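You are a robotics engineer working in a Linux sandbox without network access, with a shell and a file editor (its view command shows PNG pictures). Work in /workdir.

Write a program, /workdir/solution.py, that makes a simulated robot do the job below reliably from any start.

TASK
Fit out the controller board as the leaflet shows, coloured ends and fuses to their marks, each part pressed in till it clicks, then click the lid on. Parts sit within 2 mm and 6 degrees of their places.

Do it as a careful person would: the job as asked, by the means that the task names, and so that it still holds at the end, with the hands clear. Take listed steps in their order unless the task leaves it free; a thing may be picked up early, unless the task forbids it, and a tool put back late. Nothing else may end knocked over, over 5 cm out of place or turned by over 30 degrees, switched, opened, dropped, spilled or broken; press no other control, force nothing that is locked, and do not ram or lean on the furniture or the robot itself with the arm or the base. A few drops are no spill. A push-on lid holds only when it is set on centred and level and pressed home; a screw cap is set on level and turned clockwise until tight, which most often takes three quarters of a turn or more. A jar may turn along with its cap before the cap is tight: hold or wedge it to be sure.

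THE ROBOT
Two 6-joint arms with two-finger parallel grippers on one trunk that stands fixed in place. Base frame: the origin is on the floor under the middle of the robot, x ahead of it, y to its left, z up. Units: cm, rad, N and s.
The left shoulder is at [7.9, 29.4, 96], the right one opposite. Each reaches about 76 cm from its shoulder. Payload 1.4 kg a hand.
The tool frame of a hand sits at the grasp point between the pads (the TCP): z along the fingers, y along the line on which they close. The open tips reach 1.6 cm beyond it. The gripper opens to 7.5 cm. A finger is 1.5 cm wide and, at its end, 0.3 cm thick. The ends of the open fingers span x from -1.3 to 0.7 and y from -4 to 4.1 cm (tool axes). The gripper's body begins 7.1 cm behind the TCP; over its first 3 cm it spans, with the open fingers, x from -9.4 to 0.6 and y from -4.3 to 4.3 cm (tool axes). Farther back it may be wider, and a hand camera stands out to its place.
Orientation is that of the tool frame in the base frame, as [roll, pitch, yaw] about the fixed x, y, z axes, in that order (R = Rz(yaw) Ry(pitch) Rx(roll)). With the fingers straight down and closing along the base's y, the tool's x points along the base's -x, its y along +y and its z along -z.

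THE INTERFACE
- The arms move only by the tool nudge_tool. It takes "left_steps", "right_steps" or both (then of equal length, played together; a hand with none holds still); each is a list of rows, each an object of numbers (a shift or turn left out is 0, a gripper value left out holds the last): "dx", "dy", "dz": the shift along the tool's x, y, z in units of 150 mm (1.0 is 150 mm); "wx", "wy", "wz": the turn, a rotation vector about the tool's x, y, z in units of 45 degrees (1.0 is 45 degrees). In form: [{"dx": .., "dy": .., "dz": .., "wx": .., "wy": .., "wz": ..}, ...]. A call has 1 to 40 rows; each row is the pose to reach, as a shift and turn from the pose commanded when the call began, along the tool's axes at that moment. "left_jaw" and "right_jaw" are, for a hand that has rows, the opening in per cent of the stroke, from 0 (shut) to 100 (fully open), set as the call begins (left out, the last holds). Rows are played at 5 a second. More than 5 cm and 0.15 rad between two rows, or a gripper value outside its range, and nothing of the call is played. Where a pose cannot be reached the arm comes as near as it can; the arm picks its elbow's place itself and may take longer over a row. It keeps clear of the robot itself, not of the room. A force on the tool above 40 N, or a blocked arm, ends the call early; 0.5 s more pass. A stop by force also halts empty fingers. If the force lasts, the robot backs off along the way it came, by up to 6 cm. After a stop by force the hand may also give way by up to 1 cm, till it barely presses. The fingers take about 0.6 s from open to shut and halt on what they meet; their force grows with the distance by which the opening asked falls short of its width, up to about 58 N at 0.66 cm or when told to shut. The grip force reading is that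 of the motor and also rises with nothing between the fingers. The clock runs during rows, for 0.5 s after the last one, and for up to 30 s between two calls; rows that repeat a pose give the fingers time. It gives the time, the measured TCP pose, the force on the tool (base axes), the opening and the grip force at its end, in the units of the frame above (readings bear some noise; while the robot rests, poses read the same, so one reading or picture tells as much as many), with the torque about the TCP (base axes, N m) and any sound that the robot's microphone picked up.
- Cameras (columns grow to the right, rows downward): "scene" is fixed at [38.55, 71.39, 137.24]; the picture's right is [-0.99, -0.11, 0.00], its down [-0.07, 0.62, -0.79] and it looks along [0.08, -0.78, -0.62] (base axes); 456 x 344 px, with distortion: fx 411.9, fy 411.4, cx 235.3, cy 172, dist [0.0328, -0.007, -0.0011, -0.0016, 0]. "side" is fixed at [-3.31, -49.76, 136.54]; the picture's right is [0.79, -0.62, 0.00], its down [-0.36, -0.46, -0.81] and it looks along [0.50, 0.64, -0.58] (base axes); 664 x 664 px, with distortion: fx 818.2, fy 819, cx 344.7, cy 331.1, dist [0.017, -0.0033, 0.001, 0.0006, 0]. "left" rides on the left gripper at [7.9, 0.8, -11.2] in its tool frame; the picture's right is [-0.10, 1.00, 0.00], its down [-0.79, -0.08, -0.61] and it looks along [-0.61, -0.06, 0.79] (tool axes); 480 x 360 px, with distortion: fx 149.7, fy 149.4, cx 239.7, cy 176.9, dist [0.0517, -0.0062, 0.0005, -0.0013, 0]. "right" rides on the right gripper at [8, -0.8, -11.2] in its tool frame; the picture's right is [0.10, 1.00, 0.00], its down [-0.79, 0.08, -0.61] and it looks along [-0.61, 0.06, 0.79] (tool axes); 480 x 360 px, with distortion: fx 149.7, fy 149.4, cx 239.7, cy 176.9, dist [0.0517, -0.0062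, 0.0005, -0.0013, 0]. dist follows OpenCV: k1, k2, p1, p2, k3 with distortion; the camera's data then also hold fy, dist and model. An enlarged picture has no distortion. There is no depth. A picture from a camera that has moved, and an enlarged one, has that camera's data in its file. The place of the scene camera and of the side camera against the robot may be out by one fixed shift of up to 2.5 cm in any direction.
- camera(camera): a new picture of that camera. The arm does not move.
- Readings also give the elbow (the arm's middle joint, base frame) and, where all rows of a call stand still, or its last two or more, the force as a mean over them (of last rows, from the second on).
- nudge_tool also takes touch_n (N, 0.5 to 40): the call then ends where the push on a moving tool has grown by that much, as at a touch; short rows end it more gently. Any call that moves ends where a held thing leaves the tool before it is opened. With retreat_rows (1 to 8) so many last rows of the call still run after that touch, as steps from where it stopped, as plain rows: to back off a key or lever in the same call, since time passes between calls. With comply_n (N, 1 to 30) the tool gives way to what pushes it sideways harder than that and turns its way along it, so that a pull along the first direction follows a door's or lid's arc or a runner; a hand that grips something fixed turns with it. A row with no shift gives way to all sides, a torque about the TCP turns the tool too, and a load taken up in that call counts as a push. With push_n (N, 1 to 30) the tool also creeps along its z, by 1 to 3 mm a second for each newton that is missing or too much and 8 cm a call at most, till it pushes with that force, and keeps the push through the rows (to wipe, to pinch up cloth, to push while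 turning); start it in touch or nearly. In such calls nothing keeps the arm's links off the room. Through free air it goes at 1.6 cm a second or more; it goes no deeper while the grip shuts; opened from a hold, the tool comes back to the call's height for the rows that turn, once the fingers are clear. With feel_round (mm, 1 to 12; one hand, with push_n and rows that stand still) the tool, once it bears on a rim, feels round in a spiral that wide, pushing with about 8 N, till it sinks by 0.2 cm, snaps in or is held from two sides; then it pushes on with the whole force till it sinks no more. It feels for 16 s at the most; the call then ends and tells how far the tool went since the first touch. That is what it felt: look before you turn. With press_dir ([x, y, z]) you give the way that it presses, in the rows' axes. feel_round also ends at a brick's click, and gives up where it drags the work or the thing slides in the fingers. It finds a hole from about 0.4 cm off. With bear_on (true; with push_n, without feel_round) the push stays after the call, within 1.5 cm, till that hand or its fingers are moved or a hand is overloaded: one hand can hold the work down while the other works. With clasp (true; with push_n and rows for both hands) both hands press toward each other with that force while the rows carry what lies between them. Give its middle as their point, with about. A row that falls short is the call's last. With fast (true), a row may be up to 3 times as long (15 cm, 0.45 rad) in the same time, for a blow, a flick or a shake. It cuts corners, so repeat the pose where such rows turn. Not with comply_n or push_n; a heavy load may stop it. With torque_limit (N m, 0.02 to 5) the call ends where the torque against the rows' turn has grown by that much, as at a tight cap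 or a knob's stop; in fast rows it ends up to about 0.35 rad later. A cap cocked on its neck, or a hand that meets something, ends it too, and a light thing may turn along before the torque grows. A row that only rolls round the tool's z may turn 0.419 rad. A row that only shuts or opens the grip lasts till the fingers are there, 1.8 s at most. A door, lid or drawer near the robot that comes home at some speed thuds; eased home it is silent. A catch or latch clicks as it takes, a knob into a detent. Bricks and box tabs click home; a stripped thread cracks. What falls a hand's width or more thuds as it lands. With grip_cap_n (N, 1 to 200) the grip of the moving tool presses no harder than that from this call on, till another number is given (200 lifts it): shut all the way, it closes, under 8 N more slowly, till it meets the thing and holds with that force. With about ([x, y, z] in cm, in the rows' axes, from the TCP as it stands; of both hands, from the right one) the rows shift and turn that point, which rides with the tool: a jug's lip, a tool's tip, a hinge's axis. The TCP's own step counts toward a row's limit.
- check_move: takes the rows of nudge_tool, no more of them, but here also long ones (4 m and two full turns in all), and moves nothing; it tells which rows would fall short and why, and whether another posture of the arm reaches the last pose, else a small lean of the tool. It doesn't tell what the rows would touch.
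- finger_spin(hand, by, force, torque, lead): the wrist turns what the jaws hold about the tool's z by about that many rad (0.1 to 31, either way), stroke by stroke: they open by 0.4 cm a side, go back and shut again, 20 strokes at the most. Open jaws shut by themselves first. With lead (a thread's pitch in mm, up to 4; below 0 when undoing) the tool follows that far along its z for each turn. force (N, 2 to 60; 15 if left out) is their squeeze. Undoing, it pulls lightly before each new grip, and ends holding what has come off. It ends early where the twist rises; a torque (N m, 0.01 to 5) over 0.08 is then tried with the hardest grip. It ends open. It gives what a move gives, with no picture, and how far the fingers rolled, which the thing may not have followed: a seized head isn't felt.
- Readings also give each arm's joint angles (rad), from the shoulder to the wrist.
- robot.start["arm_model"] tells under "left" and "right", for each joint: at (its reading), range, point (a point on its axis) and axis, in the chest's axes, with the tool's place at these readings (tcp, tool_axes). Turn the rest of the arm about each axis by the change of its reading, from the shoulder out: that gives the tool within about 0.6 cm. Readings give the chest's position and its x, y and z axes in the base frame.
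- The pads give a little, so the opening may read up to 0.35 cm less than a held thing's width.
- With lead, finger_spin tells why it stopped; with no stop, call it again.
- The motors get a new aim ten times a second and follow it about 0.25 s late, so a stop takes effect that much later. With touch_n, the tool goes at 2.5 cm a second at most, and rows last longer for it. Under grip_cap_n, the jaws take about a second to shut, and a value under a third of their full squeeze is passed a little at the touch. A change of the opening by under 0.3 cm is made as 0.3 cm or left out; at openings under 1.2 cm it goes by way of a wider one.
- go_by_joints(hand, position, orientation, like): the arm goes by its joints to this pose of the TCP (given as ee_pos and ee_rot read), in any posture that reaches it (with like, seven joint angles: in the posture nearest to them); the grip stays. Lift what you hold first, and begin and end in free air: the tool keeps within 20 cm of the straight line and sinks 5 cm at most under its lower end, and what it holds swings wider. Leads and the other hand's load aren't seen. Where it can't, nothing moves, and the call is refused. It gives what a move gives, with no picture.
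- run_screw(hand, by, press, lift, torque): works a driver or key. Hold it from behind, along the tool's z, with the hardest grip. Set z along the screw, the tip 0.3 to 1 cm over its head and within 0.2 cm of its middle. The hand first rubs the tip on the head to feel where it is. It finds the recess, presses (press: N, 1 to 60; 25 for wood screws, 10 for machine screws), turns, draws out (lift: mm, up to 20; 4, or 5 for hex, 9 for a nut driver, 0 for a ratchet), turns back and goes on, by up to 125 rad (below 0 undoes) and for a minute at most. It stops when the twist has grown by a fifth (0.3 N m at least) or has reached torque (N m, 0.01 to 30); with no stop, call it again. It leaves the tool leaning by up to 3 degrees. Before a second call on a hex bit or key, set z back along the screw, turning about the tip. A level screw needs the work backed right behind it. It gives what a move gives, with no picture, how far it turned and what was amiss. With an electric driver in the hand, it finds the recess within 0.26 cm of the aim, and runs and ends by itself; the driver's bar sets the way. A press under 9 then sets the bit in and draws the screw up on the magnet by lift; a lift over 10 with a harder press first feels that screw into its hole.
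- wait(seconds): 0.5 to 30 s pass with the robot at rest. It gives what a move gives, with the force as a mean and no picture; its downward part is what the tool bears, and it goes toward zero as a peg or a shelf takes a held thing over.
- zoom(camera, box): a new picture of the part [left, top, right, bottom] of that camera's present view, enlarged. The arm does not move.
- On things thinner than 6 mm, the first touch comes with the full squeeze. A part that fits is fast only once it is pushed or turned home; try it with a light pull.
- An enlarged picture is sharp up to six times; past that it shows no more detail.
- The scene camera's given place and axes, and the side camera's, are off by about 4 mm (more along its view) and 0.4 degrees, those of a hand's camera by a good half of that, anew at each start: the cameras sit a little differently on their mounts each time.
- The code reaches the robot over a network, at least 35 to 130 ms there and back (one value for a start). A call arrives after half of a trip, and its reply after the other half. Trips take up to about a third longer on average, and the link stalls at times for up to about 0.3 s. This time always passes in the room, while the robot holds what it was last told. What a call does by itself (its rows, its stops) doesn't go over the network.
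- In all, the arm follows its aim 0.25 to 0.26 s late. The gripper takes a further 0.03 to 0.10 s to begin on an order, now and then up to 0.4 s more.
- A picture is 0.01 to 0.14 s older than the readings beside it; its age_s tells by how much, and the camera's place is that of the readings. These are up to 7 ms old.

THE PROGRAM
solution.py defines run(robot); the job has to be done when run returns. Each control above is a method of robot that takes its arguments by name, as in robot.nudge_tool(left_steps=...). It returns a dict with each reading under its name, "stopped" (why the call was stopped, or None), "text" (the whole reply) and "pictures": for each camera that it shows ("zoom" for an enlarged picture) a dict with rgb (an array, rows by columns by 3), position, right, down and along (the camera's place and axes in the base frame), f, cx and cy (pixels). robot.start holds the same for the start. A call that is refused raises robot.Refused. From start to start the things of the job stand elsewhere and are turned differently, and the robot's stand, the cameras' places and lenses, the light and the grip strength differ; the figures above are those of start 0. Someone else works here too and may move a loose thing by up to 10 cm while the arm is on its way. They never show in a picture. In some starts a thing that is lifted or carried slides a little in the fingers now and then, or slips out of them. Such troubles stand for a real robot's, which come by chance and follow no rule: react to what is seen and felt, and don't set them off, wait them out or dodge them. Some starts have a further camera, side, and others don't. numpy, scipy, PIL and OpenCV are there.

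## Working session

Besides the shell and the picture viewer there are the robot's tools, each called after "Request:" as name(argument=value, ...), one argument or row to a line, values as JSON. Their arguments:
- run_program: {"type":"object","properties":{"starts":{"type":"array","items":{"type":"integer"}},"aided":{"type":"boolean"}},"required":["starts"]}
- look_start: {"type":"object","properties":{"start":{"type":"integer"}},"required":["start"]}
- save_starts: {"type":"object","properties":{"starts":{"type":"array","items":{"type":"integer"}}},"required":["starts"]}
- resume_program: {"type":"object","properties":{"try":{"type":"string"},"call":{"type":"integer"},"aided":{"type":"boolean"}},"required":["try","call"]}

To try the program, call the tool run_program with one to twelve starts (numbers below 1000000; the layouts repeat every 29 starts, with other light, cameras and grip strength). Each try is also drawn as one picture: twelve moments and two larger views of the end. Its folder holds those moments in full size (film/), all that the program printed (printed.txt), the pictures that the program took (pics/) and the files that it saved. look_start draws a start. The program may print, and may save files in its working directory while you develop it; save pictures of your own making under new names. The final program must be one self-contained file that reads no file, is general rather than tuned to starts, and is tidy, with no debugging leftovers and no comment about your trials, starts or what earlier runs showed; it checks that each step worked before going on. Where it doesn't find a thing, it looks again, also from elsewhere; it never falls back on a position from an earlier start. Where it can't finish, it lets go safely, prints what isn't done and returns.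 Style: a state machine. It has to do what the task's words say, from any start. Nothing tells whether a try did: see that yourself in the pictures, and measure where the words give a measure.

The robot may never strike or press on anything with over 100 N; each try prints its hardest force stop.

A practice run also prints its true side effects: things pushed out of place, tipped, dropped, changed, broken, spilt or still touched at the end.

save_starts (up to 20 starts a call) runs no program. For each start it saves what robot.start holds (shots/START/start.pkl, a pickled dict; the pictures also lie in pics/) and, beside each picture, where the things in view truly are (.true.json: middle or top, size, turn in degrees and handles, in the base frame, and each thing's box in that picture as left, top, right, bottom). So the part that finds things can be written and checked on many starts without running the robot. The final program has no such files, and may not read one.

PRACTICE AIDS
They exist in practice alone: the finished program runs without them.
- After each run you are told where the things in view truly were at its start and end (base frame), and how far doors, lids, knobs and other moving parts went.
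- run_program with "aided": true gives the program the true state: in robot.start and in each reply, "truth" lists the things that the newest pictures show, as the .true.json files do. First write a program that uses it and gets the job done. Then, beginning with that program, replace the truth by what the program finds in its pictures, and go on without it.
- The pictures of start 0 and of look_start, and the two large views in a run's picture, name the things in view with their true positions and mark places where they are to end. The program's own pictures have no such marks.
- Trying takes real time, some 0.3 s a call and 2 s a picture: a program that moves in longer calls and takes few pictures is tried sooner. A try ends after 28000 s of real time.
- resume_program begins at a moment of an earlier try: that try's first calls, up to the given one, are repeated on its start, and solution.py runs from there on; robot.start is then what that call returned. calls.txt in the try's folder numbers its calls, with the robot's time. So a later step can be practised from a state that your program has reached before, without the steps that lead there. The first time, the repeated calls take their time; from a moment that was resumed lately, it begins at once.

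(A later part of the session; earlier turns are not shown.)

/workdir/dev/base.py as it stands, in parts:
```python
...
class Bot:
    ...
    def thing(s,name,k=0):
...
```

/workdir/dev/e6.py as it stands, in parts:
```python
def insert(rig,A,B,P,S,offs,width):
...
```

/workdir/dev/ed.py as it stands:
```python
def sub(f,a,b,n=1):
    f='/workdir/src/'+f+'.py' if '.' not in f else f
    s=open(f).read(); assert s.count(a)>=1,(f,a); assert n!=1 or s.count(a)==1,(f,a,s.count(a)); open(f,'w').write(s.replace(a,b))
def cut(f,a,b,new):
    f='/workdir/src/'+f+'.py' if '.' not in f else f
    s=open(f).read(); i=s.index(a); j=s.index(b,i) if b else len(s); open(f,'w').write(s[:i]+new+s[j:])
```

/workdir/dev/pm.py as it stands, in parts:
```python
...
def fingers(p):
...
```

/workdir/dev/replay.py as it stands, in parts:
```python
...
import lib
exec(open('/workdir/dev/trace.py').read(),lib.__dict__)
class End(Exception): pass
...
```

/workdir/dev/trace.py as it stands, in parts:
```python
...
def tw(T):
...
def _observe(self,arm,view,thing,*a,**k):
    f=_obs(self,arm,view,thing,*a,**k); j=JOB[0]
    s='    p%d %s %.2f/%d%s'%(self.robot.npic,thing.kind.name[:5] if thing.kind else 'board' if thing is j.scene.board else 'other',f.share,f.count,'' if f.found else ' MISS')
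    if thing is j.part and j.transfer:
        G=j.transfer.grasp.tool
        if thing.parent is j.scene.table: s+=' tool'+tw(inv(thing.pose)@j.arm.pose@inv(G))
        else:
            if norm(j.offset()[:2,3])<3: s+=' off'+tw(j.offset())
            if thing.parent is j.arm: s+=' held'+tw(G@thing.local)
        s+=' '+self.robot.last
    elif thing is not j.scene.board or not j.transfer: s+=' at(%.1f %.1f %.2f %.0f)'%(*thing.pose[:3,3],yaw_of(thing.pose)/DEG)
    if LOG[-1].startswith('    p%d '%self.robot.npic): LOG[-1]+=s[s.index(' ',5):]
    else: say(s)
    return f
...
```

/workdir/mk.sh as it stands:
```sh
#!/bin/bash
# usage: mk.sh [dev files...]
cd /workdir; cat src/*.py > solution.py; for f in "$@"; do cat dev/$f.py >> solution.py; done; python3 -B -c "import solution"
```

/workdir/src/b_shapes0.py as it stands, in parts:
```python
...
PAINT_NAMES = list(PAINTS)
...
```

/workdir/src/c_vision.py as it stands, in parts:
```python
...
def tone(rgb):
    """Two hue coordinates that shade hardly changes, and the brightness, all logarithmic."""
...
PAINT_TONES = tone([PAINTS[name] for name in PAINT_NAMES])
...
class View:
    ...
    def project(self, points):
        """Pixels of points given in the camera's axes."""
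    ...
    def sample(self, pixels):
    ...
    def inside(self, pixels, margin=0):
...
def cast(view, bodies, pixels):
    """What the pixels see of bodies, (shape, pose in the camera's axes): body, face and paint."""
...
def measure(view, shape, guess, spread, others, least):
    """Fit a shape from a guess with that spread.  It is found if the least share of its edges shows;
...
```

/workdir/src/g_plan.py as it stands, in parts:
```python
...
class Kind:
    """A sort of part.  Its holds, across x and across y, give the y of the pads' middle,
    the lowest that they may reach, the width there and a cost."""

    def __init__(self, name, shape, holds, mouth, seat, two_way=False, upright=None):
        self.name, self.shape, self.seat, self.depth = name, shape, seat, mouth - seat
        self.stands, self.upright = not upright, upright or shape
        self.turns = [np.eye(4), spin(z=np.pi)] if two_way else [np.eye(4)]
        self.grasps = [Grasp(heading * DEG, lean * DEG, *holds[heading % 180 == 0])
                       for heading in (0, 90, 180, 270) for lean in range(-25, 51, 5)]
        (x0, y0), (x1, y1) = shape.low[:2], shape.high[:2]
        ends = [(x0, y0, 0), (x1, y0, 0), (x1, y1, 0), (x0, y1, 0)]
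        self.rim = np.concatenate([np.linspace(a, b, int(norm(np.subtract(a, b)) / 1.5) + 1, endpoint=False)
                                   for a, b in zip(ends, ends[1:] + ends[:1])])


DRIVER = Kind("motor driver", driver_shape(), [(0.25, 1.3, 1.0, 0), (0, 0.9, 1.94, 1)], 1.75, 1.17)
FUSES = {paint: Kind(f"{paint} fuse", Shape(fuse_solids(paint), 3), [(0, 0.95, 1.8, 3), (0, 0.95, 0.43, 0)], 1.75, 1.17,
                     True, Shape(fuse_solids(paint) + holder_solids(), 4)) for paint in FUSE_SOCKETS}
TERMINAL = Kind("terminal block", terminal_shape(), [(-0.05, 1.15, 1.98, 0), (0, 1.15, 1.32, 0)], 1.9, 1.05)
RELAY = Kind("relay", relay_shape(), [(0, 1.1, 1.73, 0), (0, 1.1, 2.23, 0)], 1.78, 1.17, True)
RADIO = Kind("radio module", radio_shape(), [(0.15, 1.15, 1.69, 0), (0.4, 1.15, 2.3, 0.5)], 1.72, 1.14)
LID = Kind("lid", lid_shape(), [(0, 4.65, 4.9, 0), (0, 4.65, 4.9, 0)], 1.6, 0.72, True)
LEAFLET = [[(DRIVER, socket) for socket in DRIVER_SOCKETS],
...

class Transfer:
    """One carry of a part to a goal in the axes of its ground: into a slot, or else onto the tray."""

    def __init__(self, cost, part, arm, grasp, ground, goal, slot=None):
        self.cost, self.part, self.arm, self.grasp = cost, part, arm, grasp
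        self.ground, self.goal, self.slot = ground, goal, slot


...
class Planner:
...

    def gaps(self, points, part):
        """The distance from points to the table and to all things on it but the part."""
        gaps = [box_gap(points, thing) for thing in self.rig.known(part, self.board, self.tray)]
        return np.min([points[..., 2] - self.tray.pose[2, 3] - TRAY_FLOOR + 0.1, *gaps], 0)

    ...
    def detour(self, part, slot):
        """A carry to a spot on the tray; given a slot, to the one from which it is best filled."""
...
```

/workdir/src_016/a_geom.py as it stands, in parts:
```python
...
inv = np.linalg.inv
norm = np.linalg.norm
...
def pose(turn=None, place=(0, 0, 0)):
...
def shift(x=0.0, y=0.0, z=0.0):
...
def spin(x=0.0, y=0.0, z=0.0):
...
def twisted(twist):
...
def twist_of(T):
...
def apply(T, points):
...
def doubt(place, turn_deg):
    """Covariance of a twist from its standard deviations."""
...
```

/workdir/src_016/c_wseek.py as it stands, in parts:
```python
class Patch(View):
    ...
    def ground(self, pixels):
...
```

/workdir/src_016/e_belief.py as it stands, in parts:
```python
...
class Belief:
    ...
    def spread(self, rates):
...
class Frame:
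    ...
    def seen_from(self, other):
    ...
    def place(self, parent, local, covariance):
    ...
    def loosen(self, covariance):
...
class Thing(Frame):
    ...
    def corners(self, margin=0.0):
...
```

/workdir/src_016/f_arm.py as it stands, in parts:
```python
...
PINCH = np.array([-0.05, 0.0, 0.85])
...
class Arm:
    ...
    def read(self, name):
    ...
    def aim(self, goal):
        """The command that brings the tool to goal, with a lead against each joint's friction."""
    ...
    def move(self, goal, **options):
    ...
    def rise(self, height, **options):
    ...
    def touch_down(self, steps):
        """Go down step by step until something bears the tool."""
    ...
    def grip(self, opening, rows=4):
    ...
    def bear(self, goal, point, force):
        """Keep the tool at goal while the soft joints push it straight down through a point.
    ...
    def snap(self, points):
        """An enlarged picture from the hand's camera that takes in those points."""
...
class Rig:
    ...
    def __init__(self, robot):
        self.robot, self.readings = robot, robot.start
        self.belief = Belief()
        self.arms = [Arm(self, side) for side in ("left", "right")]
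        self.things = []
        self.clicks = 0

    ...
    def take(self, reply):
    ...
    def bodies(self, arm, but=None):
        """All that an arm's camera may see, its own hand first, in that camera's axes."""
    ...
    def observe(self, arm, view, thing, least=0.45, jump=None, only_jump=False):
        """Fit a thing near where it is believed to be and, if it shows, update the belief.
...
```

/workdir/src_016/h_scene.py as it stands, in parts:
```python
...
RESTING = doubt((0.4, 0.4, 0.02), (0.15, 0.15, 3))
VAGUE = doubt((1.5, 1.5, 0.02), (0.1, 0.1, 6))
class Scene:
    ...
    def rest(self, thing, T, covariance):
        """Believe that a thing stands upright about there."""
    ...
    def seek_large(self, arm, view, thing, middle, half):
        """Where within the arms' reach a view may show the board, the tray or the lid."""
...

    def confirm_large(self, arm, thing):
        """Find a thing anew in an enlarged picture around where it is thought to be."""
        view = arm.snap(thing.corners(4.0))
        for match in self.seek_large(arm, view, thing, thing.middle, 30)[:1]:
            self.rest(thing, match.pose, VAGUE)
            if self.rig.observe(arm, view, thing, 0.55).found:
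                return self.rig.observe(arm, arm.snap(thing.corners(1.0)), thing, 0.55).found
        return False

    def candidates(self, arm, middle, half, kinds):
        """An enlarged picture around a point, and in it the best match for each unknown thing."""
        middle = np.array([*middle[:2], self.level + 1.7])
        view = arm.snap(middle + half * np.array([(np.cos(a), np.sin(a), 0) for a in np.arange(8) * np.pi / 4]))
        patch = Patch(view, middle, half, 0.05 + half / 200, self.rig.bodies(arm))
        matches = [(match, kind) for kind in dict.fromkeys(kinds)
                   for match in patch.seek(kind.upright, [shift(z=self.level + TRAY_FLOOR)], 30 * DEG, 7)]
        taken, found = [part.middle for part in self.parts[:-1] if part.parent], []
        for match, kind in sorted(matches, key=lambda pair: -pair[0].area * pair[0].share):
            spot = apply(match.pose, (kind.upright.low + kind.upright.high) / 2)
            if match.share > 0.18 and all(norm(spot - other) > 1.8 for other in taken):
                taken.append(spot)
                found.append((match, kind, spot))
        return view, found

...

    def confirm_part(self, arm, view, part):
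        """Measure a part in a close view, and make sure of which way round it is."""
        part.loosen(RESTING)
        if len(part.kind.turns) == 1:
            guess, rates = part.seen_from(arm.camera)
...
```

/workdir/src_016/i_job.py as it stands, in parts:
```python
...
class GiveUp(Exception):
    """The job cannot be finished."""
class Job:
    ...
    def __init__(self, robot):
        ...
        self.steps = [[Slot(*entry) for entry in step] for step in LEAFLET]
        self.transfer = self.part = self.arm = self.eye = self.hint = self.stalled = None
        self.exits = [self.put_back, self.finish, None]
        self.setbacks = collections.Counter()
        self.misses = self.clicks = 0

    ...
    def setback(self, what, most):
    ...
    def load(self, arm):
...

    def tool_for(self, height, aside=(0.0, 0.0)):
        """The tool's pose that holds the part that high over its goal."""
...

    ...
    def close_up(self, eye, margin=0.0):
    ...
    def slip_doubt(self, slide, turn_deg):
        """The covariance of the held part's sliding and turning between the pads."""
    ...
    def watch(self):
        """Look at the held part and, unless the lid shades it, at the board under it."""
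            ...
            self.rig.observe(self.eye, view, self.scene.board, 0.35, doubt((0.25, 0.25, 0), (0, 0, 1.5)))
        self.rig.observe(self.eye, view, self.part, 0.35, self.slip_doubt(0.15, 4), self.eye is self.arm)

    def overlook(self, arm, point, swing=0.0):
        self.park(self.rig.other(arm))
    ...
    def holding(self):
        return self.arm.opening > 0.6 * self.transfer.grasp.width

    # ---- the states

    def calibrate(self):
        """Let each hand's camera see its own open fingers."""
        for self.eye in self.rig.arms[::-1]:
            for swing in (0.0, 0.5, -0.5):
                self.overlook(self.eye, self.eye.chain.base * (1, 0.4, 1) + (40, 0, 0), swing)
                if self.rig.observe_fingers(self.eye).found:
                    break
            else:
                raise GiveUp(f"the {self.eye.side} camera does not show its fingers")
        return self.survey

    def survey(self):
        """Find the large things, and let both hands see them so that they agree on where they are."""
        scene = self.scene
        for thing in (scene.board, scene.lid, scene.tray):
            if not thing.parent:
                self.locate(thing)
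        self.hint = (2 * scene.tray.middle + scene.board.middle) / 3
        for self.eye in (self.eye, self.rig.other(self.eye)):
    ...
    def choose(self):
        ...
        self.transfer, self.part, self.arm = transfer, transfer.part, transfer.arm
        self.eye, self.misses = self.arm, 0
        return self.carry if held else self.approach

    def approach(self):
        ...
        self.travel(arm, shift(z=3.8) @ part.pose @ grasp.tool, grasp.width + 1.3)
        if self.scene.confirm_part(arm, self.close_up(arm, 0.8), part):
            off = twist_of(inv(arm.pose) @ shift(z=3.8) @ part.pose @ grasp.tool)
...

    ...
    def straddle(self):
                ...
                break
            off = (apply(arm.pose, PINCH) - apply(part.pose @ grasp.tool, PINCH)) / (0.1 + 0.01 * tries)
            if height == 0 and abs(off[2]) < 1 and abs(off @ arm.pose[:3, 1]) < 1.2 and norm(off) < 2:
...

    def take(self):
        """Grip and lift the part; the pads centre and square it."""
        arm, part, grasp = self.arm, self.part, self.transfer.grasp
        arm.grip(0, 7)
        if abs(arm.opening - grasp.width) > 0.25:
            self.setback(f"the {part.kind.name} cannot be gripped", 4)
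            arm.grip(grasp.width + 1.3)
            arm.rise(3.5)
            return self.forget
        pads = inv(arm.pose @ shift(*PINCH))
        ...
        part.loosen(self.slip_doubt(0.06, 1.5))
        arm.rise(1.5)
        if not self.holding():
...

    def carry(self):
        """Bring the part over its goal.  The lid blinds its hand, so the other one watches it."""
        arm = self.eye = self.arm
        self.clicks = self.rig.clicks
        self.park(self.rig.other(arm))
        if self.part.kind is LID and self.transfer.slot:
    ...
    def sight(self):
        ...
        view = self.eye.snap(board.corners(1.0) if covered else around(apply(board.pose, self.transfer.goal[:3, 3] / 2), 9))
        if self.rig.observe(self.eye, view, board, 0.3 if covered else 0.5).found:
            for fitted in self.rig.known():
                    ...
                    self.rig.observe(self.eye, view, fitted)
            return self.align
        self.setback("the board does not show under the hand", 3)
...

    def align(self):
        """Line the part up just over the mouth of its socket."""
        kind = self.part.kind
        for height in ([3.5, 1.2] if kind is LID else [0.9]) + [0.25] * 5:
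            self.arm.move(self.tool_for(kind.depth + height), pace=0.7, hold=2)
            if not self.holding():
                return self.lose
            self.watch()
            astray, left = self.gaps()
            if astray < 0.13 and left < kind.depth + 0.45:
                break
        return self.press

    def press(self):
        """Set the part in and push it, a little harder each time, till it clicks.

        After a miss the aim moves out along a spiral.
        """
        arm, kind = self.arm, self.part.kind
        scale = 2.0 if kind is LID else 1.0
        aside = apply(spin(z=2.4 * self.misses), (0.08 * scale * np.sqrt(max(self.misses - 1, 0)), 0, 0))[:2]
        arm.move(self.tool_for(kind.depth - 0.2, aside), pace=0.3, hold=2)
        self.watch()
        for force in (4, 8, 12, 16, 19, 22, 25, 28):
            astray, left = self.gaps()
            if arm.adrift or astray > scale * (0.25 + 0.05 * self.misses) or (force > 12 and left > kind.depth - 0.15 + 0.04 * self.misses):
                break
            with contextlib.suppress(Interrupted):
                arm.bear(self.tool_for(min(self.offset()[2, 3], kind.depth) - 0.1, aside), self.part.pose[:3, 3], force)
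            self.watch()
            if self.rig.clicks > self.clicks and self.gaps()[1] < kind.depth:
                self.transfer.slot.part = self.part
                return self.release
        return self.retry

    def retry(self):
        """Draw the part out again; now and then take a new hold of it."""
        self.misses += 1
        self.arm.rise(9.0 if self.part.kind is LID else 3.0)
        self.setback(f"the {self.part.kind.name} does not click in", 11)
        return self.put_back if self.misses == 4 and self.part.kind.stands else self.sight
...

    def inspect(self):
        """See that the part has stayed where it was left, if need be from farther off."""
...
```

```bash
cd /workdir && cat > /tmp/e.py <<'EOF'
exec(open('/workdir/dev/ed.py').read())
# scene
cut('h_scene','''    def confirm_large''','''    def candidates''','''    def confirm_large(self, arm, thing):
        """Find a thing anew in an enlarged picture around where it is thought to be."""
        view = arm.snap(thing.corners(4.0))
        for match in self.seek_large(arm, view, thing, thing.middle, 30)[:1]:
            self.rest(thing, match.pose, VAGUE)
            if self.rig.observe(arm, view, thing, 0.4).found:
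                return self.confirm(arm, arm.snap(thing.corners(1.0)), thing)
        return False

''')
cut('h_scene','''    def confirm_part''',None,'''    def confirm(self, arm, view, thing):
        """Measure a thing in a close view, and make sure of which way round it is."""
        thing.loosen(RESTING)
        guess, rates = thing.seen_from(arm.camera)
        middle = (thing.shape.low + thing.shape.high) / 2
        flip = shift(*middle) @ spin(z=np.pi) @ shift(*-middle)
        counts = [measure(view, thing.shape, T, self.rig.belief.spread(rates), self.rig.bodies(arm, thing), 0).count
                  for T in (guess, guess @ flip)]
        if counts[1] > 1.1 * counts[0]:
            thing.place(self.table, thing.local @ flip, RESTING)
        return self.rig.observe(arm, view, thing, 0.57).found

    def vacant(self, arm, view, shape, T):
        """Whether a view shows nothing but the tray's hue around where a shape would stand at T."""
        pink, cell = PAINT_NAMES.index("pink"), 0.2
        lines = [np.arange(low - 0.7, high + 0.7, cell) for low, high in zip(shape.low[:2], shape.high[:2])]
        pixels = view.project(apply(inv(arm.camera.pose) @ T, np.stack(np.meshgrid(*lines, 0), -1).reshape(-1, 3)))
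        bare = view.inside(pixels) & (cast(view, self.rig.bodies(arm), pixels)[2] == pink)
        strange = norm((tone(view.sample(pixels)) - PAINT_TONES[pink])[:, :2], axis=1) > 0.3
        return (bare & strange).sum() * cell ** 2 < 0.6


''')
# plan
sub('g_plan','''(0, 0.9, 1.94, 1)], 1.75, 1.17)''','''(0, 0.95, 1.94, 1.5)], 1.72, 1.17)''')
sub('g_plan','''(0, 0.95, 0.43, 0)], 1.75, 1.17,''','''(0, 0.95, 0.43, 0)], 1.79, 1.14,''')
sub('g_plan','''(0, 1.15, 1.32, 0)], 1.9, 1.05)''','''(0, 1.15, 1.32, 0)], 1.88, 1.03)''')
sub('g_plan','''1.78, 1.17, True)''','''1.71, 1.17, True)''')
sub('g_plan','''1.6, 0.72, True)''','''1.55, 0.7, True, play=0.3)''')
sub('g_plan','''the lowest that they may reach, the width there and a cost."""

    def __init__(self, name, shape, holds, mouth, seat, two_way=False, upright=None):
        self.name, self.shape, self.seat, self.depth = name, shape, seat, mouth - seat
''','''the lowest that they may reach, the width there and a cost.  mouth and seat are the heights
    of its foot as it enters its socket and when it is home; it enters if it is off by less than play."""

    def __init__(self, name, shape, holds, mouth, seat, two_way=False, upright=None, play=0.15):
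        self.name, self.shape, self.seat, self.depth, self.play = name, shape, seat, mouth - seat, play
''')
sub('g_plan','''class Transfer:''','''class Aim:
    """Where to set a part in.  A picture misjudges it most along the line of sight,
    so each miss is taken as news of where on that line the socket lies."""

    def __init__(self, kind):
        self.kind, self.misses, self.aside = kind, 0, np.zeros(2)
        self.errors = kind.play * np.linspace(-5, 5, 101)
        self.odds = (1 + (self.errors / kind.play / 1.5) ** 2) ** -2

    def miss(self, sight, tried, left):
        """The part did not enter at the places tried, and came to rest with that way left to go."""
        places, play = np.outer(self.errors, sight / norm(sight)), self.kind.play
        nearest = norm(places[:, None, :2] - tried, axis=-1).min(1)
        self.odds *= 1 - 0.8 * np.exp(-(nearest / play) ** 2)
        self.odds *= 0.02 + np.exp(-((left - self.kind.depth - places[:, 2]) / play) ** 2 / (1 + self.misses))
        self.aside = places[self.odds.argmax(), :2]
        self.misses += 1


class Transfer:''')
# job
sub('i_job','''self.transfer = self.part = self.arm = self.eye = self.hint = self.stalled = None''','''self.transfer = self.part = self.arm = self.eye = self.aim = self.hint = self.stalled = None''')
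sub('i_job','''self.misses = self.clicks = 0''','''self.clicks = 0''')
cut('i_job','''    def tool_for''','''    def gaps''','''    def goal(self):
        return self.transfer.ground.pose @ self.transfer.goal @ shift(*self.aim.aside)

    def tool_for(self, height):
        """The tool's pose that holds the part that high over its goal."""
        return self.goal() @ shift(z=height) @ inv(self.part.local)

    def offset(self):
        """The part's pose in the axes of its goal."""
        return inv(self.goal()) @ self.part.pose

''')
sub('i_job','''self.slip_doubt(0.15, 4), self.eye is self.arm)
''','''self.slip_doubt(0.15, 4), self.eye is self.arm)
        return view
''')
sub('i_job','''        return self.arm.opening > 0.6 * self.transfer.grasp.width
''','''        return self.arm.opening > 0.6 * self.transfer.grasp.width

    def pinch(self):
        """Shut the fingers on the part, which they centre and square; tell whether they have it."""
        arm, part, grasp = self.arm, self.part, self.transfer.grasp
        arm.grip(0, 7)
        if abs(arm.opening - grasp.width) > 0.25:
            return False
        pads = inv(arm.pose @ shift(*PINCH))
        planned = inv(grasp.tool @ shift(*PINCH))
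        held = twisted(twist_of(pads @ part.pose @ inv(planned)) * (1, 0, 1, 0, 1, 0)) @ planned
        if part.shape is not part.kind.shape:
            self.scene.holders[part.kind].place(self.scene.table, part.local, RESTING)
            part.shape = part.kind.shape
        part.place(arm, shift(*PINCH) @ held, doubt(0, 0))
        part.loosen(self.slip_doubt(0.06, 1.5))
        return True

    def ease_off(self):
        with contextlib.suppress(Interrupted):
            self.arm.move(self.arm.pose, pace=0.6, hold=2)
''')
sub('i_job','''self.eye, self.misses = self.arm, 0''','''self.eye = self.arm''')
sub('i_job','''self.scene.confirm_part(''','''self.scene.confirm(''')
sub('i_job','''(0.1 + 0.01 * tries)''','''(0.06 + 0.03 * tries)''')
cut('i_job','''    def take(self)''','''        arm.rise(1.5)''','''    def take(self):
        """Grip and lift the part, and see how it lies in the fingers."""
        arm, part = self.arm, self.part
        if not self.pinch():
            self.setback(f"the {part.kind.name} cannot be gripped", 4)
            arm.grip(self.transfer.grasp.width + 1.3)
            arm.rise(3.5)
            return self.forget
''')
sub('i_job','''        self.clicks = self.rig.clicks
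''','''        self.clicks, self.aim = self.rig.clicks, Aim(self.part.kind)
''')
cut('i_job','''        if self.rig.observe(self.eye, view, board, 0.3 if''','''            return self.align''','''        if self.rig.observe(self.eye, view, board, 0.52, doubt((1.0, 1.0, 0), (0, 0, 3))).found:
''')
cut('i_job','''    def align(self)''','''    def inspect''','''    def align(self):
        """Line the part up just over the mouth of its socket."""
        kind = self.part.kind
        hover = 1.7 * kind.play
        for height in ([3.5, 1.4] if kind is LID else [0.9]) + [hover] * 5:
            self.arm.move(self.tool_for(kind.depth + height), pace=0.7, hold=2)
            if not self.holding():
                return self.lose
            self.watch()
            astray, left = self.gaps()
            if astray < 0.9 * kind.play and left < kind.depth + 1.8 * hover:
                break
        return self.press

    def press(self):
        """Set the part in and push it, a little harder each time, till it clicks."""
        arm, kind = self.arm, self.part.kind
        arm.move(self.tool_for(kind.depth - 0.2), pace=0.3, hold=2)
        self.watch()
        tried = []
        for force in (4, 8, 12, 16, 19, 22, 25, 28, 31):
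            astray, left = self.gaps()
            tried.append(self.offset()[:2, 3] + self.aim.aside)
            perched = left > kind.depth - 0.13 + 0.03 * self.aim.misses
            if arm.adrift or astray > (1.8 if perched else 2.7) * kind.play or (perched and force > 12):
                self.aim.miss(apply(inv(self.goal()), self.eye.camera.pose[:3, 3]), tried, left)
                return self.retry
            with contextlib.suppress(Interrupted):
                arm.bear(self.tool_for(min(self.offset()[2, 3], kind.depth) - 0.1), self.part.pose[:3, 3], force)
            self.watch()
            if self.rig.clicks > self.clicks and self.gaps()[1] < kind.depth:
                self.transfer.slot.part = self.part
                return self.release
        self.aim.misses += 1
        return self.regrip if self.gaps()[1] < kind.depth / 2 and self.aim.misses % 3 else self.retry

    def regrip(self):
        """The part stands in its socket but is not home: hold it higher, where the fingertips are free."""
        arm, part, board, grasp = self.arm, self.part, self.scene.board, self.transfer.grasp
        self.ease_off()
        part.place(board, inv(board.pose) @ part.pose, doubt(0.1, 1.5))
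        arm.grip(arm.opening + 0.7)
        for _ in range(2):
            arm.move(shift(z=0.1) @ part.pose @ grasp.tool, pace=0.5, hold=3)
            self.rig.observe(self.eye, self.close_up(self.eye), part, 0.35)
        if self.pinch():
            return self.press
        raise GiveUp(f"the {part.kind.name} stands in its socket and cannot be gripped")

    def retry(self):
        """Draw the part out again; now and then take a new hold of it."""
        self.arm.rise(9.0 if self.part.kind is LID else 3.0)
        self.setback(f"the {self.part.kind.name} does not click in", 13)
        return self.put_back if self.aim.misses >= 4 and self.part.kind.stands else self.sight

    def put_back(self):
        """Plan to stand a held part on the tray."""
        for slot in (self.transfer.slot, None) if self.load(self.arm) else ():
            transfer = self.planner.detour(self.part, slot)
            if transfer:
                self.transfer = transfer
                return self.carry
        return self.choose

    def set_down(self):
        """Stand the part on the tray, unless another has come to stand there."""
        loose = [part for part in self.scene.parts[:-1] if part.parent is self.scene.table]
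        if not self.scene.vacant(self.arm, self.watch(), self.part.shape, self.goal()) and loose:
            self.setback("the tray has no free place", 3)
            for part in loose:
                part.parent = None
            self.hint = self.scene.tray.middle
            return self.search
        self.arm.move(self.tool_for(0.7), pace=0.7, hold=3)
        self.arm.touch_down([0.45] + [0.15] * 8)
        return self.release

    def release(self):
        """Ease off, open the fingers a little and draw them straight up."""
        arm, part = self.arm, self.part
        if self.transfer.slot:
            self.ease_off()
            part.place(self.scene.board, self.transfer.goal, doubt(0.1, 1.5))
        else:
            self.scene.rest(part, part.pose, RESTING)
        arm.grip(arm.opening + 0.9)
        arm.rise(3.5, hold=2)
        return self.inspect

''')
sub('/workdir/dev/trace.py',"if norm(j.offset()[:2,3])<3: s+=' off'+tw(j.offset())","if j.aim and norm(j.offset()[:2,3])<3: s+=' off'+tw(shift(*j.aim.aside)@j.offset())+(' aim%s'%j.aim.aside.round(2) if j.aim.misses else '')")
EOF
python3 /tmp/e.py && ./mk.sh trace && python3 -c "
import sys; sys.path.insert(0,'dev')
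from lib import *
a=Aim(DRIVER); s=np.array([-1,0,.9])
for i in range(5): a.miss(s,[a.aside],DRIVER.depth+.02); print(a.aside)
a=Aim(LID); s=np.array([-1,0,.65])
for i in range(4): a.miss(s,[a.aside],LID.depth+.55); print(a.aside)
" && python3 dev/replay.py runs/016_start34 60 | cut -c1-140 | tail -30
```

```text
[-0.07  0.  ]
[ 0.07 -0.  ]
[-0.11  0.  ]
[ 0.08 -0.  ]
[-0.03  0.  ]
[-0.4  0. ]
[-0.7  0. ]
[-0.91  0.  ]
[-0.53  0.  ]
    p36 motor 0.91/124 tool[-0.43  0.27  3.60| 0.2 -0.5  0.4] F[-5.  8.  0.] w3.20
  straddle #70
    p37 motor 0.89/127 tool[-0.12 -0.01  1.63|-0.2 -0.1  0.3] F[0. 0. 2.] w3.20
    p38 motor 0.82/108 tool[ 0.02  0.02  0.45|-0.4 -0.2  0.2] F[-0.  1.  2.] w3.20
    p39 motor 0.77/95 tool[ 0.11 -0.07 -0.10|-0.2 -0.1  0.1] F[ 4. -4. -0.] w3.20
  take #76
    p40 motor 0.79/81 held[-0.13 -0.02  0.15|-0.2 -0.2  0.0] F[ 2. -2. -3.] w1.93
  carry #79
  sight #80
    p41 board 0.87/186
  align #81
    p42 board 0.73/225 motor 0.77/79 off[ 0.13 -0.03  1.32|-0.2 -0.5  0.1] held[-0.13 -0.02  0.15|-0.2 -0.2  0.0] F[-5.  2.  2.] w1.93
    p43 board 0.68/219 motor 0.77/64 off[ 0.08 -0.03  0.77|-0.2 -0.6  0.1] held[-0.13 -0.02  0.15|-0.2 -0.2  0.0] F[-9.  4.  1.] w1.93
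  press #85
    p44 board 0.63/203 motor 0.75/60 off[ 0.06  0.01  0.42| 0.1 -0.7 -0.2] held[-0.13 -0.02  0.15|-0.2 -0.2  0.0] F[-7.  2.  2.] w1.93
    p45 board 0.61/202 motor 0.71/59 off[ 0.08 -0.02  0.16| 0.0 -0.8 -0.2] held[-0.13 -0.02  0.15|-0.2 -0.2  0.0] F[-5.  2.  1.] w1.93
    p46 board 0.62/208 motor 0.74/58 off[-0.02 -0.03  0.08| 0.1 -0.5 -0.2] held[-0.13 -0.02  0.15|-0.2 -0.2  0.0] F[ 4. -3.  8.] w1.93
    p47 board 0.64/208 motor 0.75/58 off[-0.03 -0.03  0.07|-0.0 -0.5 -0.0] held[-0.13 -0.02  0.15|-0.2 -0.2  0.0] F[-4.  2. 11.] w1.93
    ! 94 heard: snap
    p48 board 0.62/199 motor 0.77/55 off[ 0.04 -0.00 -0.01|-0.4 -0.5 -0.1] held[-0.13 -0.02  0.15|-0.2 -0.2  0.0] F[ 2. -1. 16.] w1.93
  release #95
  inspect #98
    p49 board 0.71/345 motor 0.95/96 off[ 0.00 -0.02 -0.00|-0.4  1.1  0.7] F[ 0. -0. -3.] w2.83
  choose #99
== motor driver right head 90 lean 25 cost 5.8 at [ 60.2 -15.6  74.3] to tray [46.1 -5.4]
  approach #99
    p50 motor 0.00/0 MISS tool[-10.62 -4.58  3.87| 0.5  0.5 -0.8] F[-9. -6.  0.] w2.30
  forget #102
  search #102
cpu 15.41764706 pics 56
```

```bash
cd /workdir && cat > /tmp/e.py <<'EOF'
exec(open('/workdir/dev/ed.py').read())
cut('g_plan','''        self.odds *= 1 - 0.8''','''        self.misses += 1''','''        self.odds *= 1 - 0.85 * np.exp(-(nearest / play) ** 4)
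        by_height = 0.03 + np.exp(-((left - self.kind.depth - places[:, 2]) / 0.24) ** 2)
        self.aside = places[(self.odds * by_height).argmax(), :2]
''')
sub('g_plan','''(1 + (self.errors / kind.play / 1.5) ** 2) ** -2''','''1 / (1 + (self.errors / kind.play / 1.5) ** 2)''')
EOF
python3 /tmp/e.py && ./mk.sh trace && python3 -c "
import sys; sys.path.insert(0,'dev')
from lib import *
a=Aim(DRIVER); s=np.array([-1,0,.9])
for i in range(5): a.miss(s,[a.aside],DRIVER.depth+.02); print(a.aside)
a=Aim(LID); s=np.array([-1,0,.65])
for i in range(4): a.miss(s,[a.aside],LID.depth+.55); print(a.aside)
"
```

```text
[-0.16  0.  ]
[ 0.16 -0.  ]
[-0.  0.]
[-0.3  0. ]
[ 0.3 -0. ]
[-0.68  0.  ]
[-1.01  0.  ]
[-0.38  0.  ]
[-0.68  0.  ]
```

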